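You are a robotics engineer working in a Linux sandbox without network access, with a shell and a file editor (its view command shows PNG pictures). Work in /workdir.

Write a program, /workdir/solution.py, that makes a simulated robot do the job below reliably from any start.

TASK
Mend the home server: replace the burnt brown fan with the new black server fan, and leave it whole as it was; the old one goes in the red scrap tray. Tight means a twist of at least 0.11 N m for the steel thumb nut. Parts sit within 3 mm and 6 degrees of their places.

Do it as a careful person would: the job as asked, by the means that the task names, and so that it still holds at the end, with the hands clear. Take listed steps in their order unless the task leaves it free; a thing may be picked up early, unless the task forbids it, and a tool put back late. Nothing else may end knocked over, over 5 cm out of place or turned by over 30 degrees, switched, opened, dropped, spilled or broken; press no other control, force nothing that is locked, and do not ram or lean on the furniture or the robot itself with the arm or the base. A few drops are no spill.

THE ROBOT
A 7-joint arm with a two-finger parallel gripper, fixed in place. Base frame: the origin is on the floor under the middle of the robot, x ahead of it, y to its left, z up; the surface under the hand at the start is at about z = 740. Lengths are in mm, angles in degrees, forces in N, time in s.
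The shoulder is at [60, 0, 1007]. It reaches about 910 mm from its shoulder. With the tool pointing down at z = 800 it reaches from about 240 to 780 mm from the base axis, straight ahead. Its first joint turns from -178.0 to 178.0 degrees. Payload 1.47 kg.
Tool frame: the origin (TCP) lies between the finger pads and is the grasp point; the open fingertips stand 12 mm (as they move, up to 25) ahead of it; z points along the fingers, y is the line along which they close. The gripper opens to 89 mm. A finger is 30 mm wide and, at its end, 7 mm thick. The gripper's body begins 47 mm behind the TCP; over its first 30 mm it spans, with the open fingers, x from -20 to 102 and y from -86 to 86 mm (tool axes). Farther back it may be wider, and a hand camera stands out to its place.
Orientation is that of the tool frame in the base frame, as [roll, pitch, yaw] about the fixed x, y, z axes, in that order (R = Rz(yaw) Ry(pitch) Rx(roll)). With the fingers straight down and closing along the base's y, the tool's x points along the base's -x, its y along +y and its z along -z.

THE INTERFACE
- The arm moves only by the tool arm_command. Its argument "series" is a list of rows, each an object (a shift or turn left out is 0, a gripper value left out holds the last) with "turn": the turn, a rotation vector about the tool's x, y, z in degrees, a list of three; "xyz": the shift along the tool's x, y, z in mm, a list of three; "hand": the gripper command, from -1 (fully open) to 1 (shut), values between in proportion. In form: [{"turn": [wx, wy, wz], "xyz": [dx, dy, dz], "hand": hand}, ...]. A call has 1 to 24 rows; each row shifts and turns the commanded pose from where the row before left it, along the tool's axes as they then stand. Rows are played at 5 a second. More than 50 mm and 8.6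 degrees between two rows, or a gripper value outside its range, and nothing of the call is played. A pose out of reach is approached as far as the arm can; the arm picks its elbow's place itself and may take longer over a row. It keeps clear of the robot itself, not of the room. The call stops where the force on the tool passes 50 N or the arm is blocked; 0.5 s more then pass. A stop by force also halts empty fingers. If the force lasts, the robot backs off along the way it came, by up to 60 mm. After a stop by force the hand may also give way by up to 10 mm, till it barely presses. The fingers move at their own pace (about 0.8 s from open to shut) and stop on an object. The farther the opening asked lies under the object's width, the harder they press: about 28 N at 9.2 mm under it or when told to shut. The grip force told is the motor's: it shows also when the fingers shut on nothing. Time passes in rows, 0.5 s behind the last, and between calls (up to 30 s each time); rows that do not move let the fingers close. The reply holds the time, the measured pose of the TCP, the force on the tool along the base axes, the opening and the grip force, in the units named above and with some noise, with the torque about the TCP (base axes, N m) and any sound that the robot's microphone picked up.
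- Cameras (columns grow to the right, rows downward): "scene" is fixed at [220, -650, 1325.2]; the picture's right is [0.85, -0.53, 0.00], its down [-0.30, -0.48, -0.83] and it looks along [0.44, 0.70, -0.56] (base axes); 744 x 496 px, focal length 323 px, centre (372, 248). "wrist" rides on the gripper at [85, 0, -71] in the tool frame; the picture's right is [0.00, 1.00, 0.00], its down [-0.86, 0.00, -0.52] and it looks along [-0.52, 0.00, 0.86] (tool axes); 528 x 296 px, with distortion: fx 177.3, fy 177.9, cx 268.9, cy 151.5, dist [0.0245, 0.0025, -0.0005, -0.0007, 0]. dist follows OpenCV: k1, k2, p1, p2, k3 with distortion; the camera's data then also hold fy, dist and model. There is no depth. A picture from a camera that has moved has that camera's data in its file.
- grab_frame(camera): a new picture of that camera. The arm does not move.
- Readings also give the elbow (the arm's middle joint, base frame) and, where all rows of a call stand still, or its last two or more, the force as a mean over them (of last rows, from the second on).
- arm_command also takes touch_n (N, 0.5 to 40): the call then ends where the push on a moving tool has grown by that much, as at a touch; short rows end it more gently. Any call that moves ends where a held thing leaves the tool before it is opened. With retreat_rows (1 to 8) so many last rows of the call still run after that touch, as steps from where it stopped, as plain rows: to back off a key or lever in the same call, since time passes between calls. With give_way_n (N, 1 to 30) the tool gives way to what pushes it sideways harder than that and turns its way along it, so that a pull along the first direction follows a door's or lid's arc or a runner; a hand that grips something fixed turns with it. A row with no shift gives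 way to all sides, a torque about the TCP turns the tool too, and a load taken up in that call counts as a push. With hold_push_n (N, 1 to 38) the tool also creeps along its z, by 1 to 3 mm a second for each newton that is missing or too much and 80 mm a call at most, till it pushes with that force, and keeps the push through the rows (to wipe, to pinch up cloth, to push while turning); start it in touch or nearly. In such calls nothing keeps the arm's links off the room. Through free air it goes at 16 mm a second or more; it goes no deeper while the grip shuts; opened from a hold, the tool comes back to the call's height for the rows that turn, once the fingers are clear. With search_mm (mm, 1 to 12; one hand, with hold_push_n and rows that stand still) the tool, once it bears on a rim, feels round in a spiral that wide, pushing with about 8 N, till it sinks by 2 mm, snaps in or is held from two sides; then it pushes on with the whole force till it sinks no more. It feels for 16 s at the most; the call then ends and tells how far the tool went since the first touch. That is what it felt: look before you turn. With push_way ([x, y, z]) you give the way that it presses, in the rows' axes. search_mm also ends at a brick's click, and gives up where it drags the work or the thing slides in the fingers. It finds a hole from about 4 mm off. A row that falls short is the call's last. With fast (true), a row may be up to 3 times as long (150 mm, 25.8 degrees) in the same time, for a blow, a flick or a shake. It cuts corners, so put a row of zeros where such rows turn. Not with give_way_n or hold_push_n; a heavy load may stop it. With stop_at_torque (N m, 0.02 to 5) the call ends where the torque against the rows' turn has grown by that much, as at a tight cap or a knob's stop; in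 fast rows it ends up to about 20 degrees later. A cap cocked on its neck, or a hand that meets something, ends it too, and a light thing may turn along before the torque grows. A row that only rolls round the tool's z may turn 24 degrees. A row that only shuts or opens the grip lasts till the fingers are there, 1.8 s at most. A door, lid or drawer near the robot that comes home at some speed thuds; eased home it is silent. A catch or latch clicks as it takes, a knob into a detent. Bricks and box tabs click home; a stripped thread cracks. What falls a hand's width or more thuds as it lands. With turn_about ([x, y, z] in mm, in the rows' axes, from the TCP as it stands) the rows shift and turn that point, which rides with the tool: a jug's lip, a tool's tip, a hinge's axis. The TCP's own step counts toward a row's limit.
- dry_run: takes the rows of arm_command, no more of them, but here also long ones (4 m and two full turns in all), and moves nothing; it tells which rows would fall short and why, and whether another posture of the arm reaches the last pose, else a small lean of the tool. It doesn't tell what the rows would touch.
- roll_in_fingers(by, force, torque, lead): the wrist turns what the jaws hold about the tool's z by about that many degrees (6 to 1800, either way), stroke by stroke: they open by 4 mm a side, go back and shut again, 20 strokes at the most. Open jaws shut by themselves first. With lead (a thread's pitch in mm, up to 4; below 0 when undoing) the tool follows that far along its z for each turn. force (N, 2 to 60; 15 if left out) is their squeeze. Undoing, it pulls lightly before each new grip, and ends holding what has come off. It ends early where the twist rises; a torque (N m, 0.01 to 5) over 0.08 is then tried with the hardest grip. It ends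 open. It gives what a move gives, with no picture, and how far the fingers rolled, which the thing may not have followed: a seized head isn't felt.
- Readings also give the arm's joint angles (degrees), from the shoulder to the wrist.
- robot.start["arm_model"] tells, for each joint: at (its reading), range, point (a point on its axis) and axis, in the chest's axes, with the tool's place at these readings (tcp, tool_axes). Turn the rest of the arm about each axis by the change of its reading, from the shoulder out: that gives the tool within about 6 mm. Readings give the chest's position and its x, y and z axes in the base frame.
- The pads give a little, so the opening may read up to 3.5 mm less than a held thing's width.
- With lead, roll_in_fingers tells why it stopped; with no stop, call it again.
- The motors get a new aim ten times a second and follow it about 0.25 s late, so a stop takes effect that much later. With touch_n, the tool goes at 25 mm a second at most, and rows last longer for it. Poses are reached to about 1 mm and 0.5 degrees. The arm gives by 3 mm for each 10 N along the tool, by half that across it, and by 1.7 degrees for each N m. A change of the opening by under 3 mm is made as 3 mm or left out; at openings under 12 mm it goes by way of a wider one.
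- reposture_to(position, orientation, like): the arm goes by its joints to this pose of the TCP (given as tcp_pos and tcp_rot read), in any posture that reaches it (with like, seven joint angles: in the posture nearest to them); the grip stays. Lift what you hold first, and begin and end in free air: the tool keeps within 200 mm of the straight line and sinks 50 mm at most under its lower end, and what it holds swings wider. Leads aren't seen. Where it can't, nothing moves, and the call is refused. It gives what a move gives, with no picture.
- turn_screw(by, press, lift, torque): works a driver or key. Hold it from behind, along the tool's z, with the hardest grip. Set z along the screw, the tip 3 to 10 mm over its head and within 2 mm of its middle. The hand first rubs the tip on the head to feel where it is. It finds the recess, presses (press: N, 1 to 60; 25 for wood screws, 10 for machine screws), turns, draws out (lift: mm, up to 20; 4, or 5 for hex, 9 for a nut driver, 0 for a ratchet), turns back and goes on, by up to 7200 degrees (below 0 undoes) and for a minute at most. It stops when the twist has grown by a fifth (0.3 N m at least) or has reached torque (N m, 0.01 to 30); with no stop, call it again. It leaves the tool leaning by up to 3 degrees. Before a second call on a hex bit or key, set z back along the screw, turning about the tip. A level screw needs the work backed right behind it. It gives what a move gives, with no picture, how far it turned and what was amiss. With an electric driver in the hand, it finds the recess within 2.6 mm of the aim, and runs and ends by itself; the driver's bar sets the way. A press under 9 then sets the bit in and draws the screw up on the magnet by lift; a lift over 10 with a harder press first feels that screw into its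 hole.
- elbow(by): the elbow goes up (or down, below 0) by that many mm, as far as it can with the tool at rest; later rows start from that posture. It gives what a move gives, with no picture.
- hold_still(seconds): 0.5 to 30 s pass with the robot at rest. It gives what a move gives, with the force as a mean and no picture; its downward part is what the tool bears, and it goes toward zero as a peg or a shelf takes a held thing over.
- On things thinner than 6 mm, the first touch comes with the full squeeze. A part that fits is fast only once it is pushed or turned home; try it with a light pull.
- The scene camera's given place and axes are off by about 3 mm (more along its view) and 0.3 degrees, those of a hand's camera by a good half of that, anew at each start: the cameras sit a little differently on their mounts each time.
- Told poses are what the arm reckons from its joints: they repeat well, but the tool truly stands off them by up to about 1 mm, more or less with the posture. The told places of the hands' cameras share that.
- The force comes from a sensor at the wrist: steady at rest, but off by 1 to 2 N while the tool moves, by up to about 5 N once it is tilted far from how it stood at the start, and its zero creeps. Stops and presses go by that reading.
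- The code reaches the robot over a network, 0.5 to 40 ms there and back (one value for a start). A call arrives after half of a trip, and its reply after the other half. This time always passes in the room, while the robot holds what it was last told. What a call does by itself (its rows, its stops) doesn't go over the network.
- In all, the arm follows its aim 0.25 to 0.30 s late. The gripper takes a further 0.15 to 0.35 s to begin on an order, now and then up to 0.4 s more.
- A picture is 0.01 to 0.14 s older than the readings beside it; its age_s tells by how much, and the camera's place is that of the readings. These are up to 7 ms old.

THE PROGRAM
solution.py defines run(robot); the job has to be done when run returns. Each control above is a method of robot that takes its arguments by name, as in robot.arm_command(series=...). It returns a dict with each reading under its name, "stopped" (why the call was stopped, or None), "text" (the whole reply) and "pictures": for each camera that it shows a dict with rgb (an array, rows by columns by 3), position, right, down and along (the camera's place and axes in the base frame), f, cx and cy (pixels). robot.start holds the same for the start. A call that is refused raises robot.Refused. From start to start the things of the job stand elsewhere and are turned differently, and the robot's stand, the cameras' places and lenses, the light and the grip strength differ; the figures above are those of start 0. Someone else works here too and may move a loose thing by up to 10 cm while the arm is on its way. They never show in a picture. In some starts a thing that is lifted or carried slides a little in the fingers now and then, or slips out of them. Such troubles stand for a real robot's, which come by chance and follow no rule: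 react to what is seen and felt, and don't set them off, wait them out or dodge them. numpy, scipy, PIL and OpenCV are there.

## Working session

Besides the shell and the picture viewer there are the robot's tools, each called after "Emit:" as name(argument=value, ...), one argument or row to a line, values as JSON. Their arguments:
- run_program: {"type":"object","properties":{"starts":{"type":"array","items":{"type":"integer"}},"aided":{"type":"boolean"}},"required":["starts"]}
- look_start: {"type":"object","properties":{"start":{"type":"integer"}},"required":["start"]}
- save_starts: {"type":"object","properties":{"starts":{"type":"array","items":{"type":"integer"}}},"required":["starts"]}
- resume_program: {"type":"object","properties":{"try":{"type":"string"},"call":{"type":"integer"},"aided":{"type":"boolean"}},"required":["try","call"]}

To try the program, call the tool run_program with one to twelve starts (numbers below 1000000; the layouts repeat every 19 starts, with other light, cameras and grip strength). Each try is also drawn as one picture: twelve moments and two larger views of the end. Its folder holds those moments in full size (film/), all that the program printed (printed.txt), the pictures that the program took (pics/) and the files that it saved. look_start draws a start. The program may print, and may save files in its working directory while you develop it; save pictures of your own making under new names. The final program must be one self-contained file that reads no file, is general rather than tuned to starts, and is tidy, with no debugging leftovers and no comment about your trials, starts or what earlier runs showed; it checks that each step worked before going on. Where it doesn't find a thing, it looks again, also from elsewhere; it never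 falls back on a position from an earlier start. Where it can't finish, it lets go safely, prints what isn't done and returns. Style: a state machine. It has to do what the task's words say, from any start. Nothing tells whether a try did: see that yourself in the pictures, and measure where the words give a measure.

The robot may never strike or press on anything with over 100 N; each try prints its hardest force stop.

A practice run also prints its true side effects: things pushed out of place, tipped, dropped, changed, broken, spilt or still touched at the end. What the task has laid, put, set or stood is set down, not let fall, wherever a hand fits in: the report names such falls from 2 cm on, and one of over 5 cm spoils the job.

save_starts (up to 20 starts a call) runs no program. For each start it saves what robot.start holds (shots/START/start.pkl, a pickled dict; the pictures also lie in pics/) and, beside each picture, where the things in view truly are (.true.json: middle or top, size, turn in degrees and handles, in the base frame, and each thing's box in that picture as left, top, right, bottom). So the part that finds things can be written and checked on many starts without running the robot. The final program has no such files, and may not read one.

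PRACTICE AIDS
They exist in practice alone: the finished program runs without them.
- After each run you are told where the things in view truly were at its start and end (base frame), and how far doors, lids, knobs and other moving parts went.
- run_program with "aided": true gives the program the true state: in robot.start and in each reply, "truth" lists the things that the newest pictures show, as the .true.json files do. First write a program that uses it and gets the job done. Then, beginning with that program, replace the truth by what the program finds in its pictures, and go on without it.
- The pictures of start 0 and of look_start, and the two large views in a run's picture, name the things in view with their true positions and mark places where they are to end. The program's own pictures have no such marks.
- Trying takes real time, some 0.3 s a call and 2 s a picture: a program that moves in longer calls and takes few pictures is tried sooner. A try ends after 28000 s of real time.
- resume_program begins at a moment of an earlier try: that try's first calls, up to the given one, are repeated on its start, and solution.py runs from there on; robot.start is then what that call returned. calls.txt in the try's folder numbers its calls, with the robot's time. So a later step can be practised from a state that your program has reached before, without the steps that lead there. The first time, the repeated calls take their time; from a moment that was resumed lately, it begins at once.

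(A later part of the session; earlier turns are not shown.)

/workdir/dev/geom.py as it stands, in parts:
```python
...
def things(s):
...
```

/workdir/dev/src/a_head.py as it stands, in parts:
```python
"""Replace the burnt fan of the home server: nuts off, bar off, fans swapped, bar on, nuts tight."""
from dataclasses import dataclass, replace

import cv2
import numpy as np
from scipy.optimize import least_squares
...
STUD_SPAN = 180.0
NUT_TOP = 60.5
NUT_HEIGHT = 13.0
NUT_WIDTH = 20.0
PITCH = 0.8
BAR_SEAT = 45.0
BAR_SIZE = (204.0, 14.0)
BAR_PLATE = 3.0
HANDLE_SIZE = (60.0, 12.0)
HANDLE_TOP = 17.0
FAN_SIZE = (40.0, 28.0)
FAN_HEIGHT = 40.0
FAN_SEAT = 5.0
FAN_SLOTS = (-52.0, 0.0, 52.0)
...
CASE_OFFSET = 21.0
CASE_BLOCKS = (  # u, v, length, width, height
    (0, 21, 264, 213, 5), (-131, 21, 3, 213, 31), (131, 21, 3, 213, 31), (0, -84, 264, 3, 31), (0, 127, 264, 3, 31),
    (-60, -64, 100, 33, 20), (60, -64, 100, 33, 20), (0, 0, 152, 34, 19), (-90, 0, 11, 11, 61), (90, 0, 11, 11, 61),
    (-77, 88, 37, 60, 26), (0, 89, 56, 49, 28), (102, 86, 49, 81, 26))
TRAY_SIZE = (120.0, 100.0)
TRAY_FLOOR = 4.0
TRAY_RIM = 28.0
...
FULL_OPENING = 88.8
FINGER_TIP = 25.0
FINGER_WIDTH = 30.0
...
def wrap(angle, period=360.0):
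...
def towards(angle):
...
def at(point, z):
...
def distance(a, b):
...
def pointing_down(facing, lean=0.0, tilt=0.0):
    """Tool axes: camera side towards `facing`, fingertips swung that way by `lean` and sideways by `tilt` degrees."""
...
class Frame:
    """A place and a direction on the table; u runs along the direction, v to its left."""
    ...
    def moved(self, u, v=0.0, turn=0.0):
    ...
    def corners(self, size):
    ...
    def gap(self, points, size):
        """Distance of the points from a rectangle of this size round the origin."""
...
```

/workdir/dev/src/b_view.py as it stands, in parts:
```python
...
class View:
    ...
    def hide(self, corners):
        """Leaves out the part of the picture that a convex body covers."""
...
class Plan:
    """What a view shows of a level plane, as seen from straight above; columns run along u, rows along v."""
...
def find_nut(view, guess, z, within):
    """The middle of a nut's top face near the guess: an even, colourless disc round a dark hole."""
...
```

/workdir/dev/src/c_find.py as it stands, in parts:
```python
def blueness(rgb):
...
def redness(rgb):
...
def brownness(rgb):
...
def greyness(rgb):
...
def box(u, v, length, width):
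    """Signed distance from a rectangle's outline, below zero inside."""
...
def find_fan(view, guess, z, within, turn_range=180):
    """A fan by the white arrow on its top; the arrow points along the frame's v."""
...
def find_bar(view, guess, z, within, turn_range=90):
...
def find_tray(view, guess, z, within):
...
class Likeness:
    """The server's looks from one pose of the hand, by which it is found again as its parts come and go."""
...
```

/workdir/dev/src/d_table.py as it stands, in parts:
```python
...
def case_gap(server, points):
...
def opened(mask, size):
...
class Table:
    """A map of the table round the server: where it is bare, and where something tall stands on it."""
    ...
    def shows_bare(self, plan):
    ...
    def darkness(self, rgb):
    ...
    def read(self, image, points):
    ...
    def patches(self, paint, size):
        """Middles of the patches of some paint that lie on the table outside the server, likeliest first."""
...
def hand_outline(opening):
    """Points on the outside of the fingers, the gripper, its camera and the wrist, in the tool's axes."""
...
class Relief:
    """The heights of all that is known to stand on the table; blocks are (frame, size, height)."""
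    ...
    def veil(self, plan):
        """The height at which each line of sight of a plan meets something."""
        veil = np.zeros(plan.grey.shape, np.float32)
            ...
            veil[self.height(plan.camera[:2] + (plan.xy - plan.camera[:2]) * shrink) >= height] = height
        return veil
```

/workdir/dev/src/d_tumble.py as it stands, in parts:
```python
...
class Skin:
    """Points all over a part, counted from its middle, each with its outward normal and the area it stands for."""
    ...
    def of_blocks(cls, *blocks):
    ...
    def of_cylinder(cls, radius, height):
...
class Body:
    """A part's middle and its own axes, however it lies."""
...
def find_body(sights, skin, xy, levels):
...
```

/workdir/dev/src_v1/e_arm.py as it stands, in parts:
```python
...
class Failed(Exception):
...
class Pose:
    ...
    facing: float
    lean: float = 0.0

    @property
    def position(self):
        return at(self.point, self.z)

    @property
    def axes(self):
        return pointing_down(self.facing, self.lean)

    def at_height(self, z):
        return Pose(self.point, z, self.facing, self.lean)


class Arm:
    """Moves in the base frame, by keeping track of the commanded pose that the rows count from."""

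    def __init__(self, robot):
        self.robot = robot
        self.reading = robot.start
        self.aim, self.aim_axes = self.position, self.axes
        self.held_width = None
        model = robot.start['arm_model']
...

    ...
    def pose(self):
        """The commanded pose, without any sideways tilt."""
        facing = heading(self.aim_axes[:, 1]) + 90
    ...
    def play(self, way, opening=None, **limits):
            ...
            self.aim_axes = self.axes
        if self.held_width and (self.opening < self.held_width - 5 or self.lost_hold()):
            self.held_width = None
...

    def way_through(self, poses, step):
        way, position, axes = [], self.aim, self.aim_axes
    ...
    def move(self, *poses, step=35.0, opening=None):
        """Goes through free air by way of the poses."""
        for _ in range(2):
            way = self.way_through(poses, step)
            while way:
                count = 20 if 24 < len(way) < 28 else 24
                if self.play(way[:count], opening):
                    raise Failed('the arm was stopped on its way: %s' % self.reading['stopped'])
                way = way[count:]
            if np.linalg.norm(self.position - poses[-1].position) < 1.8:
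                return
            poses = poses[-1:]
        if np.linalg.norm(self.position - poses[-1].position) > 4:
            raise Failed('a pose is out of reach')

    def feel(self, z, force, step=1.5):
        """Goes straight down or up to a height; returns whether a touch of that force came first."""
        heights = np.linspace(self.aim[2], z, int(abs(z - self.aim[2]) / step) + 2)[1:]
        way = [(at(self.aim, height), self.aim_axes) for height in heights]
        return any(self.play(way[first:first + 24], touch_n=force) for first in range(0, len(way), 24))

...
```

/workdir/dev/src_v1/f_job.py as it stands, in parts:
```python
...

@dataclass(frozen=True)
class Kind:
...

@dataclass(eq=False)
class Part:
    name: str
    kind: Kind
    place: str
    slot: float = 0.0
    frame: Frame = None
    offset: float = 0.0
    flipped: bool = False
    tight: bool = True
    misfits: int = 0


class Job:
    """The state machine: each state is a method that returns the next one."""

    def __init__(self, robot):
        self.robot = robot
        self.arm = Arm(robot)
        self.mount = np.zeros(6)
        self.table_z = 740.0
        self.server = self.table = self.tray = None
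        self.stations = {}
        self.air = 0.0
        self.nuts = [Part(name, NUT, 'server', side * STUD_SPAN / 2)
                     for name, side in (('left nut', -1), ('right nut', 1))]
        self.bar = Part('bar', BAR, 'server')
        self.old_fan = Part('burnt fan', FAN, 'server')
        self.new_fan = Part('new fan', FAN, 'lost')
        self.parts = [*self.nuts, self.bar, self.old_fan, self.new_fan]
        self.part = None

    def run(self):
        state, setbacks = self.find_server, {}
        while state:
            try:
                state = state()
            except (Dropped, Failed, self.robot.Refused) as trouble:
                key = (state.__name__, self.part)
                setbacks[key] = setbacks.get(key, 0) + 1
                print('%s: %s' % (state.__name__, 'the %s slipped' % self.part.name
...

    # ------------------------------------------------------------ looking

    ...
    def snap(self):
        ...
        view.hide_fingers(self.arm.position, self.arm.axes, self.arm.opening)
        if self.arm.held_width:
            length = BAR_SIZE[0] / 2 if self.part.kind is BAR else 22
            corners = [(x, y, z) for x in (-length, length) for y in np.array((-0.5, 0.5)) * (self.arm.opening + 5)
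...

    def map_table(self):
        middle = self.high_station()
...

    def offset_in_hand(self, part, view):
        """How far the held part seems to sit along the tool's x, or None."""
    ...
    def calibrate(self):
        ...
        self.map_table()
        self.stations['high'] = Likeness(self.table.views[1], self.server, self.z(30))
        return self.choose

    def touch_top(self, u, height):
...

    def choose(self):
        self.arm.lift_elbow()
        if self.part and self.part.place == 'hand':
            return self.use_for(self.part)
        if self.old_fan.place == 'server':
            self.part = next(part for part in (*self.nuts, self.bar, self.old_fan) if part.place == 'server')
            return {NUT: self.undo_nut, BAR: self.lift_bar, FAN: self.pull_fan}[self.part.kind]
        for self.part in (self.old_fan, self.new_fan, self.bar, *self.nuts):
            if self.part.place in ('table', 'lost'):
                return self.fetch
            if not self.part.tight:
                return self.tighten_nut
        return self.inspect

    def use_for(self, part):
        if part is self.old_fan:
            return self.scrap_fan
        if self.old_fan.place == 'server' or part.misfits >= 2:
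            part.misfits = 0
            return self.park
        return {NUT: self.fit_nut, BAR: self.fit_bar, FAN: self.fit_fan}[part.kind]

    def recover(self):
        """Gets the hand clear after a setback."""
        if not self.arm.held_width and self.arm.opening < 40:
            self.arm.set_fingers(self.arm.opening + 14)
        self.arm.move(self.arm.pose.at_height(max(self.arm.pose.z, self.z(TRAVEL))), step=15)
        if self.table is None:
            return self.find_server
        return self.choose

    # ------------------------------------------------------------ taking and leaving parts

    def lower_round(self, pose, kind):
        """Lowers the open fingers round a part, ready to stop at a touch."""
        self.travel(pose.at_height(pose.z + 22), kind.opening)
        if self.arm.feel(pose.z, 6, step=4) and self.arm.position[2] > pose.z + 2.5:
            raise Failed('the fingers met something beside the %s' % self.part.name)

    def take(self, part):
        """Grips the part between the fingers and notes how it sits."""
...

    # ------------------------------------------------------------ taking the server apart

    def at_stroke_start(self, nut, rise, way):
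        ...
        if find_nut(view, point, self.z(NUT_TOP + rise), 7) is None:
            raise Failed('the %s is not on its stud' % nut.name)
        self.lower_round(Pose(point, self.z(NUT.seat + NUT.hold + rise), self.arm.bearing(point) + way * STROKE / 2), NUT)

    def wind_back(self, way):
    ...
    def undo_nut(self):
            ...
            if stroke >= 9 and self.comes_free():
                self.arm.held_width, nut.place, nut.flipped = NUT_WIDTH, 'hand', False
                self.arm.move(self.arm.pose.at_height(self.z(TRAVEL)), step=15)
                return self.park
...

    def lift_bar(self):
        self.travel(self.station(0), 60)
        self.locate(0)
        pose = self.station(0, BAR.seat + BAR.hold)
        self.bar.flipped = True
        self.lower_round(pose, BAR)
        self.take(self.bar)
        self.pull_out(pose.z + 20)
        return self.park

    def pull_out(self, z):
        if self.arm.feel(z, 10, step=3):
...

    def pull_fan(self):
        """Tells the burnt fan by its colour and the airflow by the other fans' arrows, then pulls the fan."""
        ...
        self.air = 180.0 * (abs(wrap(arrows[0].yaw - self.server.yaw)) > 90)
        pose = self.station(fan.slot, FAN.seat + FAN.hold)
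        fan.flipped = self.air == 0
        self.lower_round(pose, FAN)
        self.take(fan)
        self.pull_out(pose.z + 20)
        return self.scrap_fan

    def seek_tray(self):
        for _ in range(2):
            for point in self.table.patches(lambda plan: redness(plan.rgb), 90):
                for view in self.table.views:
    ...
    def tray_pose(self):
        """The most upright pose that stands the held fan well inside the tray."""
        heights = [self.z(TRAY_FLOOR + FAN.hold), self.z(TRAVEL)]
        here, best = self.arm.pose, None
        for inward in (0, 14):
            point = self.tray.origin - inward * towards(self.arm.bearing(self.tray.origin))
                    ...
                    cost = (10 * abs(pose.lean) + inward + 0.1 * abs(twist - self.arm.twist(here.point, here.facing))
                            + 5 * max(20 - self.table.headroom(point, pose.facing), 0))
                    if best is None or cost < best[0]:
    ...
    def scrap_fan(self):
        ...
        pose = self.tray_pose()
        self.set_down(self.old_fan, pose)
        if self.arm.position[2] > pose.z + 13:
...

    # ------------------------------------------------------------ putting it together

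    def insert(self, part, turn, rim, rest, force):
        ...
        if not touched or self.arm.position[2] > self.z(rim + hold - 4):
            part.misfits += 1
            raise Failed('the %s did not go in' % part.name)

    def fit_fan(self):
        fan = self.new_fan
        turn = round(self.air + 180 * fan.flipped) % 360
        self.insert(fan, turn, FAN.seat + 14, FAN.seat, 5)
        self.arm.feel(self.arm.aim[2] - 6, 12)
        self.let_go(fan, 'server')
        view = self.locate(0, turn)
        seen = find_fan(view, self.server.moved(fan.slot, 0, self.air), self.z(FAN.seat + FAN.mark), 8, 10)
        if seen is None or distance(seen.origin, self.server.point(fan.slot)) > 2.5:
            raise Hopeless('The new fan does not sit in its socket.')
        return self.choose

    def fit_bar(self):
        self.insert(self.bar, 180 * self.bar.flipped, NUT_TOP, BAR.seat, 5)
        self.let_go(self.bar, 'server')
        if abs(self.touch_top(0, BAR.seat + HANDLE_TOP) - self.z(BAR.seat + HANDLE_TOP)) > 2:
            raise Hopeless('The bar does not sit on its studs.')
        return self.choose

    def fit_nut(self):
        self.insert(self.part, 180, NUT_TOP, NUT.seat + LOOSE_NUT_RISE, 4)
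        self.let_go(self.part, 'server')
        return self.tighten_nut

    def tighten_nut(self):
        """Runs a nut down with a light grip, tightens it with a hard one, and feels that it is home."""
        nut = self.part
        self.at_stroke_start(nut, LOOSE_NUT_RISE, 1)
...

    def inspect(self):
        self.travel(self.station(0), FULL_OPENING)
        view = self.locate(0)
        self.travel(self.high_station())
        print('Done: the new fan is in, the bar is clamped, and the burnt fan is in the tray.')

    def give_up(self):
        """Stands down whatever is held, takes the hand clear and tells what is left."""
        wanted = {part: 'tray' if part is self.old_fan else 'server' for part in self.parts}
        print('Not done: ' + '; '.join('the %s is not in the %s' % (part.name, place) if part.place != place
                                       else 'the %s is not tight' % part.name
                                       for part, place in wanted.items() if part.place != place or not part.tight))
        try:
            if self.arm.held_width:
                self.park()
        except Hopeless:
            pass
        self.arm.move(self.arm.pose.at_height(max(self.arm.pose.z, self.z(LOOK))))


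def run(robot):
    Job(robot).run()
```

```bash
cd /workdir/dev; python - <<'E'
def sub(f,a,b):
    s=open(f).read(); assert s.count(a)==1,(f,s.count(a),a); open(f,'w').write(s.replace(a,b))
def between(f,a,b,new):
    s=open(f).read(); i=s.index(a); j=s.index(b,i); open(f,'w').write(s[:i]+new+s[j:])
f='src/a_head.py'
sub(f,'import cv2\n','import cv2\n'); sub(f,'from dataclasses import dataclass, replace\n','from collections import Counter\nfrom dataclasses import dataclass, field, replace\nfrom itertools import product\n')
f='src/d_table.py'
sub(f,'''        """The height at which each line of sight of a plan meets something."""''','''        """The level at which each line of sight of a plan meets something."""''')
sub(f,'''        return veil
''','''        return self.z + veil
''')
f='src/e_arm.py'
between(f,'    lean: float = 0.0\n','class Arm','''    lean: float = 0.0
    tilt: float = 0.0

    @property
    def position(self):
        return at(self.point, self.z)

    @property
    def axes(self):
        return pointing_down(self.facing, self.lean, self.tilt)

    def at_height(self, z):
        return replace(self, z=z)

    def hand(self, opening):
        return self.position + hand_outline(opening) @ self.axes.T


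''')
between(f,'        """The commanded pose, without any sideways tilt."""','    @property\n    def opening','''        """The commanded pose, rid of slight slants."""
        facing, pitch, roll = Rotation.from_matrix(self.aim_axes).as_euler('ZYX', degrees=True)
        lean, tilt = (angle if abs(angle) > 4 else 0.0 for angle in (-pitch, wrap(roll - 180)))
        return Pose(self.aim[:2], self.aim[2], facing, lean, tilt)

''')
between(f,'        if self.held_width and (self.opening','    def way_through','''        if self.holding and (self.opening < 7 or 'left the tool' in str(self.reading['stopped'])):
            self.holding = False
            raise Dropped
        return stopped

''')
between(f,'        for _ in range(2):\n            way = self.way_through','    def feel(','''        for _ in range(2):
            way = self.way_through(poses, step)
            while way:
                count = 20 if 24 < len(way) < 28 else 24
                rows, way = way[:count], way[count:]
                before = (self.aim, self.aim_axes)
                if self.play(rows, opening):
                    raise Failed('the arm was stopped on its way: %s' % self.reading['stopped'])
                if np.linalg.norm(self.reading['force']) > 10:
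                    self.play([before, *rows][-2:-6:-1])
                    raise Failed('the hand met something on its way')
            if np.linalg.norm(self.position - poses[-1].position) < 1.8:
                return
            poses = poses[-1:]
        if np.linalg.norm(self.position - poses[-1].position) > 4:
            raise Failed('a pose is out of reach')

''')
s=open(f).read().replace('self.held_width = None','self.holding = False'); open(f,'w').write(s)

f='src/f_job.py'
between(f,'@dataclass(frozen=True)','    # ------------------------------------------------------------ looking','''@dataclass(eq=False)
class Kind:
    """A kind of part. Gripped `width` wide, it has the TCP `hold` over its underside; it is seen by a face
    `mark` over its underside, and that is `seat` over the table when it is fitted."""
    size: tuple
    height: float
    width: float
    opening: float
    hold: float
    mark: float
    seat: float
    skin: Skin


NUT = Kind((NUT_WIDTH, NUT_WIDTH), NUT_HEIGHT, NUT_WIDTH, 36, 27.0, NUT_HEIGHT, BAR_SEAT + BAR_PLATE,
           Skin.of_cylinder(NUT_WIDTH / 2, NUT_HEIGHT))
BAR = Kind(BAR_SIZE, HANDLE_TOP, HANDLE_SIZE[1], 30, 30.0, BAR_PLATE, BAR_SEAT,
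           Skin.of_blocks(((*BAR_SIZE, BAR_PLATE), (BAR_PLATE - HANDLE_TOP) / 2),
                          ((*HANDLE_SIZE, HANDLE_TOP - BAR_PLATE), BAR_PLATE / 2)))
FAN = Kind(FAN_SIZE, FAN_HEIGHT, FAN_SIZE[1], 44, 45.0, FAN_HEIGHT, FAN_SEAT,
           Skin.of_blocks(((*FAN_SIZE, FAN_HEIGHT), 0)))

TRAVEL = 120.0
SURVEY = 150.0
LOOK = 200.0
OVERVIEW = 345.0
LEANS = (0, -22, 22, 45, 58)
TILTS = (-55, 55)
STROKE = 200.0
STROKE_LEAD = PITCH * STROKE / 360
LOOSE_NUT_RISE = 5.0
SEATED_TORQUE = 0.12
TIGHT_TORQUE = 0.2
PATIENCE = 12


@dataclass(eq=False)
class Part:
    """`place` is one of: server, hand, table, tray, lost. The fields from `hold` on tell how it sits in the hand."""
    name: str
    kind: Kind
    place: str
    slot: float = 0.0
    tight: bool = True
    frame: Frame = None
    body: Body = None
    misses: list = field(default_factory=list)
    hold: float = 0.0
    offset: float = 0.0
    flipped: bool = False
    tries_left: int = 0


class Job:
    """The state machine: each state is a method that returns the next one."""

    def __init__(self, robot):
        self.robot = robot
        self.arm = Arm(robot)
        self.mount = np.zeros(6)
        self.table_z = 740.0
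        self.server = self.table = self.tray = None
        self.stations, self.surveys = {}, {}
        self.air = 0.0
        self.nuts = [Part(name, NUT, 'server', side * STUD_SPAN / 2)
                     for name, side in (('left nut', -1), ('right nut', 1))]
        self.bar = Part('bar', BAR, 'server')
        self.old_fan = Part('burnt fan', FAN, 'server')
        self.new_fan = Part('new fan', FAN, 'lost')
        self.parts = [*self.nuts, self.bar, self.old_fan, self.new_fan]
        self.part = None
        self.visits = Counter()

    def run(self):
        state = self.find_server
        while state:
            self.visits[state, self.part] += 1
            if state != self.choose and self.visits[state, self.part] > PATIENCE:
                break
            try:
                state = state()
            except Dropped:
                print('%s: the %s slipped' % (state.__name__, self.part.name))
                self.part.place, self.part.frame = 'lost', Frame(self.arm.position, self.arm.pose.facing)
                state = self.recover
            except (Failed, self.robot.Refused) as trouble:
                print('%s: %s' % (state.__name__, trouble))
                state = self.recover
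            except Hopeless as trouble:
                print(trouble)
                break
        if state:
            self.give_up()

''')
sub(f,'''        if self.arm.held_width:
            length''','''        if self.arm.holding:
            length''')
between(f,'    def map_table(self):','    def offset_in_hand','''    def map_table(self, spread=22):
        middle = self.high_station()
        side = 1 if self.arm.bearing(self.arm.position) > middle.facing else -1
        views = [self.look(self.overview(middle.facing + swing * spread, self.arm.radius(middle.point)),
                           None if self.arm.holding else FULL_OPENING) for swing in (side, 0, -side)]
        self.table = Table(views, self.server, self.table_z)

    def relief(self):
        """What is known to stand on the table, but for the part in question."""
        blocks = [(self.server.moved(u, v), size, height) for u, v, *size, height in CASE_BLOCKS]
        blocks += [(self.server.moved(u), FAN_SIZE, FAN_SEAT + FAN_HEIGHT) for u in FAN_SLOTS if u != self.old_fan.slot]
        if self.tray:
            length, width = TRAY_SIZE
            blocks += [(self.tray, TRAY_SIZE, TRAY_FLOOR)]
            blocks += [(self.tray.moved(side * length / 2), (6, width), TRAY_RIM) for side in (-1, 1)]
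            blocks += [(self.tray.moved(0, side * width / 2), (length, 6), TRAY_RIM) for side in (-1, 1)]
        for part in self.parts:
            if part is not self.part and part.place in ('server', 'table', 'tray'):
                frame, level = (self.server.moved(part.slot), part.kind.seat) if part.place == 'server' else (part.frame, 0)
                blocks += [(frame, part.kind.size, level + part.kind.mark)]
                blocks += [(frame, HANDLE_SIZE, level + HANDLE_TOP)] * (part.kind is BAR)
        return Relief(self.table, blocks)

    def lookout(self, point, height, facing=None):
        """The pose nearest to one over the point that is in reach and clear of tall things."""
        bearing, relief = self.arm.bearing(point), self.relief()
        if facing is None:
            facing = bearing + (90 if self.arm.twist(self.arm.position, self.arm.pose.facing) > 0 else -90)
        for inward in range(0, 400, 15):
            pose = Pose(point - inward * towards(bearing), self.z(height), facing)
            if self.arm.reaches(pose) and relief.clearance(pose.hand(FULL_OPENING)) > 15:
                return pose
        raise Failed('there is no pose to look from')

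    def survey(self, frame, height):
        """Views of a place from four sides."""
        sides = [frame.moved(0, v, turn) for turn, v in ((180, -60), (180, 60), (0, 60), (0, -60))]
        if abs(wrap(self.arm.pose.facing - frame.yaw)) < 90:
            return [self.look(self.lookout(side.point(30), height, side.yaw), FULL_OPENING) for side in sides[::-1]][::-1]
        return [self.look(self.lookout(side.point(30), height, side.yaw), FULL_OPENING) for side in sides]

    def survey_server(self):
        """Plans of the server from four sides, without the places of the nuts."""
        middle = self.server.moved(0, CASE_OFFSET)
        views = self.survey(middle, SURVEY)
        for view, nut in product(views, self.nuts):
            view.hide(at(self.server.point(nut.slot), self.z(NUT.seat + NUT_HEIGHT / 2)) + 1.25 * NUT.skin.points)
        return [Plan(view, middle, self.z(20), (260, 230), 1.0) for view in views]

    def paint(self, rgb):
        """How well each colour suits the part in question."""
        if self.part is self.bar:
            return blueness(rgb)
        if self.part is self.old_fan:
            return brownness(rgb)
        if self.part is self.new_fan:
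            return self.table.darkness(rgb) * (1 - brownness(rgb))
        return greyness(rgb) * (1 - self.table.darkness(rgb))

    def spot(self, view, guess, within):
        """The frame of the part, if it stands upright on the table near the guess."""
        part = self.part
        z = self.z(part.kind.mark)
        if part.kind is FAN:
            frame = find_fan(view, guess, z, within)
        elif part.kind is BAR:
            frame = find_bar(view, guess, z, within)
        else:
            point = find_nut(view, guess.origin, z, within)
            frame = None if point is None else Frame(point)
        if frame is None:
            return None
        outline = frame.corners(np.multiply(part.kind.size, 0.8))
        if self.relief().height(np.vstack([outline, frame.origin])).any() or not self.table.read(self.table.top, frame.origin):
            return None
        plan = Plan(view, frame, z, 40, 1.0)
        middle = box(plan.u, plan.v, *part.kind.size) < -2
        beside = plan.seen & (box(plan.u, plan.v, *part.kind.size) > 8)
        suits = self.paint(plan.rgb)[middle].mean() > 0.4
        return frame if suits and self.table.shows_bare(plan)[beside].mean() > 0.25 else None

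''')
sub(f,'''        self.stations['high'] = Likeness(self.table.views[1], self.server, self.z(30))
''','''        self.stations['high'] = Likeness(self.table.views[1], self.server, self.z(30))
        self.tray = self.seek_tray()
''')
between(f,'    def choose(self):','    # ------------------------------------------------------------ taking the server apart','''    def choose(self):
        self.arm.lift_elbow()
        if self.part and self.part.place == 'hand':
            return self.use_for(self.part)
        if self.part and self.part.place == 'lost':
            return self.search_nearby if self.part.frame else self.search_table
        if NUT not in self.surveys or self.old_fan.place == 'tray' and FAN not in self.surveys:
            return self.memorise
        if self.old_fan.place == 'server':
            self.part = next(part for part in (*self.nuts, self.bar, self.old_fan) if part.place == 'server')
            return {NUT: self.undo_nut, BAR: self.lift_bar, FAN: self.pull_fan}[self.part.kind]
        for self.part in (self.old_fan, self.new_fan, self.bar, *self.nuts):
            if self.part.place in ('table', 'lost'):
                return self.fetch if self.part.place == 'table' else self.choose
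            if not self.part.tight:
                return self.tighten_nut
        return self.inspect

    def use_for(self, part):
        if part is self.old_fan:
            return self.scrap_fan
        if part.tries_left == 0:
            return self.park
        part.tries_left -= 1
        return {NUT: self.fit_nut, BAR: self.fit_bar, FAN: self.fit_fan}[part.kind]

    def memorise(self):
        """Notes how the server looks, whole for the nuts and open for the fan, to tell later what fell into it."""
        self.travel(self.station(0), FULL_OPENING)
        self.locate(0)
        self.surveys[FAN if self.old_fan.place == 'tray' else NUT] = self.survey_server()
        return self.choose

    def recover(self):
        """Gets the hand clear after a setback."""
        if not self.arm.holding and self.arm.opening > 3 and self.arm.reading['finger_force'] > 5:
            self.arm.set_fingers(self.arm.opening + 12)
        self.arm.move(self.arm.pose.at_height(max(self.arm.pose.z, self.z(TRAVEL))), step=15)
        return self.choose if self.table else self.find_server

    # ------------------------------------------------------------ taking and leaving parts

    def lower_round(self, pose, opening, above=22):
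        """Lowers the open fingers round a part, ready to stop at a touch."""
        self.travel(pose.at_height(pose.z + above), opening)
        if self.arm.feel(pose.z, 6, step=4) and self.arm.position[2] > pose.z + 2.5:
            raise Failed('the fingers met something beside the %s' % self.part.name)

    def now_holds(self, hold, tries_left=0):
        self.arm.holding, self.part.place = True, 'hand'
        self.part.hold, self.part.offset, self.part.tries_left = hold, 0.0, tries_left

    def take(self, tries_left=0):
        """Grips the part between the fingers and notes how it sits."""
        part = self.part
        if not self.arm.grip(part.kind.width):
            raise Failed('the fingers did not close on the %s' % part.name)
        self.now_holds(part.kind.hold, tries_left)
        part.offset = self.offset_in_hand(part, self.snap()) or 0.0

    def pull_out(self, place):
        """Lifts the gripped part off its place; one that sticks is left there."""
        if self.arm.feel(self.arm.pose.z + 20, 10, step=3):
            self.let_go(place)
            raise Failed('the %s sticks' % self.part.name)

    def set_down(self, pose):
        """Lowers the held part till it stands, at about the pose's height."""
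        self.travel(pose.at_height(pose.z + 20))
        if not self.arm.feel(pose.z - 20, 3, step=2):
            raise Failed('the %s found nothing to stand on' % self.part.name)

    def let_go(self, place):
        part, pose = self.part, self.arm.pose
        if pose.tilt:
            self.arm.move(pose.at_height(pose.z + 8))
        self.arm.set_fingers(self.arm.opening + 16)
        part.place, part.frame = place, Frame(pose.point, pose.facing).moved(part.offset, 0, 180 * part.flipped)
        self.arm.move(pose.at_height(max(pose.z + 30, self.z(TRAVEL))))

    def parking(self, near, roomy=False):
        """The pose over bare table nearest to a given one, with room for the held part and the hand; or None."""
        table, kind, relief = self.table, self.part.kind, self.relief()
        room, headroom = table.room(table.bare & (relief.height(table.xy) == 0)), table.room(~table.tall)
        points = table.xy[::3, ::3].reshape(-1, 2)
        points = points[table.read(room, points) > 25]
        radius = np.linalg.norm(points - self.arm.shoulder[:2], axis=1)
        bearing = np.degrees(np.arctan2(*(points - self.arm.shoulder[:2]).T[::-1]))
        turns, costs = range(-90, 91, 15), []
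        for turn in turns:
            ends = points[:, None] + np.linspace(-0.5, 0.5, 9)[:, None] * kind.size[0] * towards(near.facing + turn)
            clearance = np.minimum(table.read(room, ends).min(axis=1), table.read(room, points) - 10)
            twist = np.abs(wrap(near.facing + turn - bearing))
            cost = (np.linalg.norm(points - near.point, axis=1) + abs(turn) + 8 * np.maximum(twist - 110, 0)
                    + 12 * np.maximum(42 + 20 * roomy - clearance, 0) + 3 * roomy * np.maximum(radius - 560, 0)
                    + 5 * np.maximum(140 - table.read(headroom, points), 0))
            costs.append(np.where((clearance > 15) & (radius > 380) & (radius < 700), cost, np.inf))
        low = max(kind.hold, 2 - replace(near, z=0).hand(kind.opening)[:, 2].min())
        for choice in np.argsort(costs, axis=None)[:2000]:
            turn, index = divmod(choice, len(points))
            pose = replace(near, point=points[index], z=self.z(low), facing=near.facing + turns[turn])
            if (np.isfinite(costs[turn][index]) and self.arm.reaches(pose) and self.arm.reaches(pose.at_height(self.z(SURVEY)))
                    and relief.clearance(pose.hand(kind.opening + 20)) > -10 * bool(pose.tilt) - 2):
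                return pose
        return None

    def clear_parking(self, near, roomy=False):
        """Hovers over a parking place and makes sure that it is still bare; returns its pose."""
        for _ in range(4):
            pose = self.parking(near, roomy)
            if pose is None:
                raise Hopeless('There is no room on the table for the %s.' % self.part.name)
            view = self.look(pose.at_height(max(self.z(TRAVEL), self.arm.pose.z)))
            half = (max(self.part.kind.size[0] / 2 + 10, 28), 30)
            plan = Plan(view, Frame(pose.point, pose.facing), self.table_z, half, 2.0)
            taken = opened(plan.seen & ~self.table.shows_bare(plan), 5) > 0
            if not taken.any():
                break
            self.table.bare &= Frame(plan.xy[taken].mean(axis=0)).gap(self.table.xy, (0, 0)) > 45
        return pose

    def park(self):
        """Stands the held part on the table."""
        self.set_down(self.clear_parking(self.arm.pose).at_height(self.z(self.part.hold)))
        self.let_go('table')
        return self.choose

    def grasp_for(self, part):
        """The best upright pose that takes a part from the table ready for fitting, or None."""
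        frame, kind, relief = part.frame, part.kind, self.relief()
        if kind is NUT:
            facings = [self.arm.bearing(frame.origin) + twist for twist in (100, 70, 35, 0, -35, -70, -100)]
        else:
            facings = sorted((frame.yaw, frame.yaw + 180), key=lambda facing: abs(self.arm.twist(frame.origin, facing)) > 100)
        for pose in (Pose(frame.origin, self.z(kind.hold), facing) for facing in facings):
            if (abs(self.arm.twist(pose.point, pose.facing)) < 150 and self.arm.reaches(pose.at_height(self.z(TRAVEL)))
                    and min(relief.clearance(pose.hand(kind.opening + more)) for more in (0, 8)) > 1):
                return pose
        return None

    def fetch(self):
        """Takes a part from the table, looking again till it lies where the hand is."""
        part = self.part
        for _ in range(6):
            grasp = self.grasp_for(part)
            pose = grasp or self.lookout(part.frame.origin, TRAVEL)
            close = distance(self.arm.position, pose.point) < 15
            height = grasp.z + 45 if grasp and close else self.z(TRAVEL)
            view = self.look(pose.at_height(height), 60 if part.kind is FAN else 44)
            found = self.spot(view, part.frame, 20) or self.spot(view, part.frame, 110)
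            if found is None:
                part.place = 'lost'
                return self.search_nearby
            if part.kind is not FAN:
                found = Frame(found.origin, part.frame.yaw + wrap(found.yaw - part.frame.yaw, 180) * (part.kind is BAR))
            steady = distance(found.origin, part.frame.origin) < 3 and abs(wrap(found.yaw - part.frame.yaw)) < 4
            part.frame = found
            if close and steady:
                break
        else:
            raise Failed('the %s does not hold still' % part.name)
        grasp = self.grasp_for(part)
        if grasp is None:
            part.body = Body(at(found.origin, self.z(part.kind.height / 2)),
                             Rotation.from_euler('z', found.yaw, degrees=True).as_matrix())
            return self.shift
        part.flipped = abs(wrap(grasp.facing - part.frame.yaw)) > 135
        self.lower_round(grasp, part.kind.opening)
        self.take(tries_left=2)
        self.arm.move(grasp.at_height(self.z(TRAVEL)), step=20)
        return self.choose

    # ------------------------------------------------------------ parts that have gone astray

    def search_nearby(self):
        """Looks for the part on the table round the place where it was last."""
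        part = self.part
        if case_gap(self.server, part.frame.origin) == 0:
            return self.search_server
        view = self.look(self.lookout(part.frame.origin, LOOK), FULL_OPENING)
        return (self.found_standing([view], part.frame, 20) or self.found_standing([view], part.frame, 120)
                or self.examine(part.frame.origin) or self.search_server)

    def search_server(self):
        """Looks for the part on and in the server."""
        part = self.part
        self.travel(self.station(part.slot * (part.kind is NUT)), FULL_OPENING)
        view = self.locate(part.slot * (part.kind is NUT))
        if part.kind is NUT and find_nut(view, self.server.point(part.slot), self.z(NUT_TOP + LOOSE_NUT_RISE), 5) is not None:
            part.place = 'server'
            return self.choose
        plans = self.survey_server()
        earlier = [] if part in (self.bar, self.old_fan) else self.surveys[part.kind]
        places = self.server.moved(0, CASE_OFFSET).point(*np.mgrid[-160:161:4, -132:133:4]).reshape(-1, 2)
        return self.found_lying(plans, map(changed, plans, earlier), places, range(9, 76, 6)) or self.search_table

    def search_table(self):
        """Looks over the whole table, from other places each time, and then closely at whatever might be the part."""
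        part = self.part
        self.map_table((22, 34, 12)[(self.visits[self.search_table, part] - 1) % 3])
        relief = self.relief()
        places = [point for point in self.table.patches(self.paint, part.kind.height + 5) if relief.height(point) <= TRAY_FLOOR]
        for point in places[:8] * (part.kind is FAN):
            if self.found_standing(self.table.views, Frame(point), 50):
                return self.choose
        for point in places[:4]:
            state = self.examine(point)
            if state:
                return state
        raise Failed('the %s is not to be seen' % part.name)

    def examine(self, point):
        """Views a place on the table from all round; returns the next state if the part lies near it."""
        table = self.table
        views = self.survey(Frame(point, self.arm.bearing(point) - 90), TRAVEL)
        plans = [Plan(view, Frame(point), self.table_z, 180 + self.part.kind.size[0] / 2, 1.0) for view in views]
        places = point + np.mgrid[-112:113:4, -112:113:4].reshape(2, -1).T
        places = places[table.read(table.top & ~table.tall, places) & (case_gap(self.server, places) > 0)]
        relief = self.relief()
        foreign = [~table.shows_bare(plan) & (relief.veil(plan) < self.z(8)) for plan in plans]
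        if len(places) and self.found_lying(plans, foreign * (self.part not in (self.bar, self.old_fan)), places, range(7, 30, 5)):
            return self.found_standing(views, Frame(self.part.body.centre), 12) or self.shift
        return None

    def found_standing(self, views, guess, within):
        for view in views:
            frame = self.spot(view, guess, within)
            if frame:
                self.part.frame, self.part.place = frame, 'table'
                return self.choose
        return None

    def found_lying(self, plans, foreign, places, heights):
        """Fits the part to what has its colour and, where masks of that are given, does not belong there."""
        part, relief = self.part, self.relief()
        paints = [self.paint(plan.rgb) for plan in plans]
        sights = list(map(Sight, plans, paints, list(foreign) or paints, map(relief.veil, plans)))
        part.body = find_body(sights, part.kind.skin, places, [self.z(height) for height in heights])
        if part.body is None:
            return None
        if part is self.new_fan:
            part.body = arrow_up(sights, part.body)
        part.frame = Frame(part.body.centre)
        return self.shift

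    def grips(self, part):
        """The ways in which the hand can take the part as it lies, each as its cost, pose and opening."""
        body, relief, bearing = part.body, self.relief(), self.arm.bearing(part.body.centre)
        points, normals = body.points(part.kind.skin), part.kind.skin.normals @ body.axes.T
        aside, depth = np.reshape(np.meshgrid((0, -8, 8), (19, 14, 10, 7, 4, 1, -3, -8)), (2, -1))
        for twist in range(-140, 141, 10):
            closing = at(towards(bearing + twist + 90), 0)
            across, square = (points - body.centre) @ closing, normals @ closing
            width = np.ptp(across)
            if square.max() < 0.8 or width > 64:
                continue
            middle = body.centre + closing * (across.max() + across.min()) / 2
            faces = [side * square > square.max() - 0.03 for side in (-1, 1)]
            for lean, slack in product(LEANS, (16, 8)):
                axes = pointing_down(bearing + twist, lean)
                tcps = middle - np.outer(aside, axes[:, 0]) - np.outer(FINGER_TIP - depth, axes[:, 2])
                x, _, z = np.moveaxis((points - tcps[:, None]) @ axes, -1, 0)
                on_pad = np.minimum(FINGER_TIP - z, FINGER_WIDTH / 2 - np.abs(x))
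                cover = np.minimum(*(on_pad[:, face].max(axis=1) for face in faces))
                hand = np.vstack([hand_outline(width + slack), hand_outline(width)]) @ axes.T
                clearance = relief.clearance(tcps[:, None] + hand)
                cost = (np.degrees(np.arccos(min(square.max(), 1))) + 0.2 * width + 0.05 * abs(twist) + 0.15 * abs(lean)
                        - 1.5 * slack - 4 * np.minimum(cover, 10) - 2 * np.minimum(clearance, 3) + 0.3 * (np.abs(aside) - depth))
                cost[(cover < 2.5) | (clearance < 0.5) | np.any(z < -18 - np.abs(x) / 4, axis=1)] = np.inf
                best = tcps[cost.argmin()]
                pose = Pose(best[:2], best[2], bearing + twist, lean)
                if np.isfinite(cost.min()) and self.arm.reaches(pose) and self.arm.reaches(pose.at_height(self.z(TRAVEL))):
                    tried = sum(distance(miss.point, pose.point) < 20 and miss.lean == lean
                                and abs(wrap(miss.facing - pose.facing, 180)) < 15 for miss in part.misses)
                    yield cost.min() + 40 * tried, pose, width + slack

    def slant(self, part, grasp, goal):
        """How far from upright the part is when the hand has taken it from one pose to another."""
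        angle = np.degrees(np.arccos(np.clip(goal.axes[2] @ grasp.axes.T @ part.body.axes[:, 2], -1, 1)))
        return 0 if part is self.old_fan else min(angle, 180 - angle) if part.kind is NUT else angle

    def shift(self):
        """Takes the part as it lies and lays it on open table, turned as far towards upright as the wrist allows."""
        part = self.part
        part.place, near = 'lost', Pose(part.body.centre[:2], 0, self.arm.bearing(part.body.centre))
        slants = [replace(near, lean=lean) for lean in LEANS] + [replace(near, tilt=tilt) for tilt in TILTS]
        goals = [goal for goal in (self.parking(pose, roomy=True) for pose in slants) if goal]
        plans = [(cost + self.slant(part, grasp, goal) ** 2 / 50 + 0.15 * abs(goal.lean) + 0.5 * abs(goal.tilt), grasp, opening, goal)
                 for (cost, grasp, opening), goal in product(self.grips(part), goals)]
        if not plans:
            raise Failed('the hand cannot get at the %s' % part.name)
        _, grasp, opening, goal = min(plans, key=lambda plan: plan[0])
        part.misses.append(grasp)
        self.lower_round(grasp, opening, above=part.kind.height + 10)
        self.arm.set_fingers(0)
        if not 9 < self.arm.opening < opening - 4:
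            raise Failed('the fingers did not close on the %s' % part.name)
        held = np.vstack([(part.body.points(part.kind.skin) - grasp.position) @ grasp.axes, hand_outline(self.arm.opening)])
        hangs = [-(held @ pose.axes[2]).min() for pose in (grasp, goal)]
        self.now_holds(hangs[1])
        self.pull_out('lost')
        part.misses.clear()
        carry = self.z(max(TRAVEL, 80 + max(hangs)))
        self.arm.move(grasp.at_height(carry), step=20)
        if part is self.old_fan:
            return self.scrap_fan
        self.arm.move(goal.at_height(carry))
        self.set_down(goal.at_height(self.z(part.hold)))
        self.let_go('lost')
        return self.choose

''')
sub(f,'''self.arm.bearing(point) + way * STROKE / 2), NUT)''','''self.arm.bearing(point) + way * STROKE / 2),
                         NUT.opening)''')
sub(f,'''                self.arm.held_width, nut.place, nut.flipped = NUT_WIDTH, 'hand', False
''','''                self.now_holds(NUT.hold)
''')
between(f,'    def lift_bar(self):','    def pull_fan','''    def lift_bar(self):
        self.travel(self.station(0), 60)
        self.locate(0)
        self.bar.flipped = True
        self.lower_round(self.station(0, BAR.seat + BAR.hold), BAR.opening)
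        self.take()
        self.pull_out('server')
        self.arm.move(self.station(0), step=15)
        return self.park

''')
sub(f,'''        pose = self.station(fan.slot, FAN.seat + FAN.hold)
        fan.flipped = self.air == 0
        self.lower_round(pose, FAN)
        self.take(fan)
        self.pull_out(pose.z + 20)
''','''        fan.flipped = self.air == 0
        self.lower_round(self.station(fan.slot, FAN.seat + FAN.hold), FAN.opening)
        self.take()
        self.pull_out('server')
        self.arm.move(self.station(fan.slot), step=15)
''')
sub(f,'self.table.patches(lambda plan: redness(plan.rgb), 90)','self.table.patches(redness, 90)')
sub(f,'''        heights = [self.z(TRAY_FLOOR + FAN.hold), self.z(TRAVEL)]
        here, best = self.arm.pose, None
''','''        heights = [self.z(TRAY_FLOOR + self.old_fan.hold), self.z(TRAVEL)]
        here, relief, best = self.arm.pose, self.relief(), None
''')
sub(f,'''5 * max(20 - self.table.headroom(point, pose.facing), 0))''','''200 * (relief.clearance(pose.hand(FULL_OPENING - 20)) < 0))''')
between(f,'        self.set_down(self.old_fan, pose)','    # ------------------------------------------------------------ putting it together','''        self.set_down(pose)
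        if self.arm.position[2] > pose.z + 15:
            raise Failed('the burnt fan met the rim of the tray')
        self.let_go('tray')
        self.check_tray(self.snap())
        return self.choose

    def check_tray(self, view):
        plan = Plan(view, self.tray, self.z(TRAY_RIM), np.divide(TRAY_SIZE, 2), 1.0)
        if np.sum(brownness(plan.rgb) * plan.seen) < 250:
            self.part, self.old_fan.place = self.old_fan, 'lost'
            raise Failed('the burnt fan is not in the tray')

''')
sub(f,'''            part.misfits += 1
''','')
between(f,'    def fit_fan(self):','    def tighten_nut','''    def fit_fan(self):
        fan = self.new_fan
        turn = round(self.air + 180 * fan.flipped) % 360
        self.insert(fan, turn, FAN.seat + 14, FAN.seat, 5)
        self.arm.feel(self.arm.aim[2] - 6, 12)
        self.let_go('lost')
        view = self.locate(0, turn)
        seen = find_fan(view, self.server.moved(fan.slot, 0, self.air), self.z(FAN.seat + FAN.mark), 8, 10)
        if seen is None or distance(seen.origin, self.server.point(fan.slot)) > 2.5:
            raise Failed('the new fan does not sit in its socket')
        fan.place = 'server'
        return self.choose

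    def fit_bar(self):
        self.insert(self.bar, 180 * self.bar.flipped, NUT_TOP, BAR.seat, 5)
        self.let_go('lost')
        if abs(self.touch_top(0, BAR.seat + HANDLE_TOP) - self.z(BAR.seat + HANDLE_TOP)) > 2:
            raise Failed('the bar does not sit on its studs')
        self.bar.place = 'server'
        return self.choose

    def fit_nut(self):
        self.insert(self.part, 180, NUT_TOP, NUT.seat + LOOSE_NUT_RISE, 4)
        self.let_go('server')
        return self.tighten_nut

''')
sub(f,'''            raise Failed('the %s is not on its stud' % nut.name)''','''            nut.place, nut.frame = 'server' if nut.tight else 'lost', Frame(point)
            raise Failed('the %s is not on its stud' % nut.name)''')
between(f,'    def inspect(self):','def run(robot)','''    def inspect(self):
        """Looks into the tray once more and takes the hand clear."""
        view = self.look(self.lookout(self.tray.origin, LOOK), FULL_OPENING)
        self.tray = find_tray(view, self.tray, self.z(TRAY_RIM - 4), 120) or self.tray
        self.check_tray(view)
        self.travel(self.high_station())
        print('Done: the new fan is in, the bar is clamped, and the burnt fan is in the tray.')

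    def give_up(self):
        """Tells what is left to do, stands down whatever is held and takes the hand clear."""
        wanted = {part: 'tray' if part is self.old_fan else 'server' for part in self.parts}
        print('Not done: ' + '; '.join('the %s is not %s' % (part.name, 'tight' if part.place == place else 'in the ' + place)
                                       for part, place in wanted.items() if part.place != place or not part.tight))
        for step in (self.park if self.arm.holding else self.recover, self.recover):
            try:
                step()
            except (Dropped, Failed, Hopeless, self.robot.Refused) as trouble:
                print('%s: %s' % (step.__name__, trouble))


''')
E
grep -n "held_width\|HANDLE_WIDTH\|headroom\|TRIES\|misfits" src/*.py; python -m pyflakes --version; sh build.sh
```

```text
src/f_job.py:408:        room, headroom = table.room(table.bare & (relief.height(table.xy) == 0)), table.room(~table.tall)
src/f_job.py:420:                    + 5 * np.maximum(140 - table.read(headroom, points), 0))
1784 ../solution.py
python3.13: No module named pyflakes
```

```bash
cd /workdir/dev; wc -l src/*.py shim.py ../solution.py; grep -n "    def \|^class \|^def " src/f_job.py | awk -F'def ' '{print $2}' | cut -d'(' -f1 | tr '\n' ' '; echo; grep -c "" src/e_arm.py; sed -n 1,60p src/e_arm.py
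```

```text
    97 src/a_head.py
   130 src/b_view.py
   166 src/c_find.py
   121 src/d_table.py
   136 src/d_tumble.py
   199 src/e_arm.py
   859 src/f_job.py
    76 shim.py
  1784 ../solution.py
  3568 total
   __init__ run z snap look travel overview station high_station locate map_table relief lookout survey survey_server paint spot offset_in_hand find_server calibrate sight touch_top choose use_for memorise recover lower_round now_holds take pull_out set_down let_go parking clear_parking park grasp_for fetch search_nearby search_server search_table examine found_standing found_lying grips slant shift at_stroke_start wind_back undo_nut comes_free lift_bar pull_fan seek_tray tray_pose scrap_fan check_tray insert fit_fan fit_bar fit_nut tighten_nut inspect give_up run 
199
# ---------------------------------------------------------------- the arm

class Dropped(Exception):
    """The held thing has left the fingers."""


class Failed(Exception):
    """A step did not work; it may be tried again."""


class Hopeless(Exception):
    """The job cannot be finished."""


@dataclass
class Pose:
    point: np.ndarray
    z: float
    facing: float
    lean: float = 0.0
    tilt: float = 0.0

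    @property
    def position(self):
        return at(self.point, self.z)

    @property
    def axes(self):
        return pointing_down(self.facing, self.lean, self.tilt)

    def at_height(self, z):
        return replace(self, z=z)

    def hand(self, opening):
        return self.position + hand_outline(opening) @ self.axes.T


class Arm:
    """Moves in the base frame, by keeping track of the commanded pose that the rows count from."""

    def __init__(self, robot):
        self.robot = robot
        self.reading = robot.start
        self.aim, self.aim_axes = self.position, self.axes
        self.holding = False
        model = robot.start['arm_model']
        joints = np.array(model['point'], float)
        along = np.array(model['tool_axes'], float)[2]
        hand = np.array(model['tcp']) - joints[4]
        self.shoulder = np.array(robot.start['chest position']) + joints[0] @ np.array(robot.start['chest axes'])
        self.span = np.linalg.norm(joints[3] - joints[1]) + np.linalg.norm(joints[4] - joints[3])
        self.hand_length = abs(hand @ along)
        self.hand_offset = np.linalg.norm(np.cross(hand, along))

    @property
    def position(self):
        return np.array(self.reading['tcp_pos'], float)

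    @property
    def axes(self):
```

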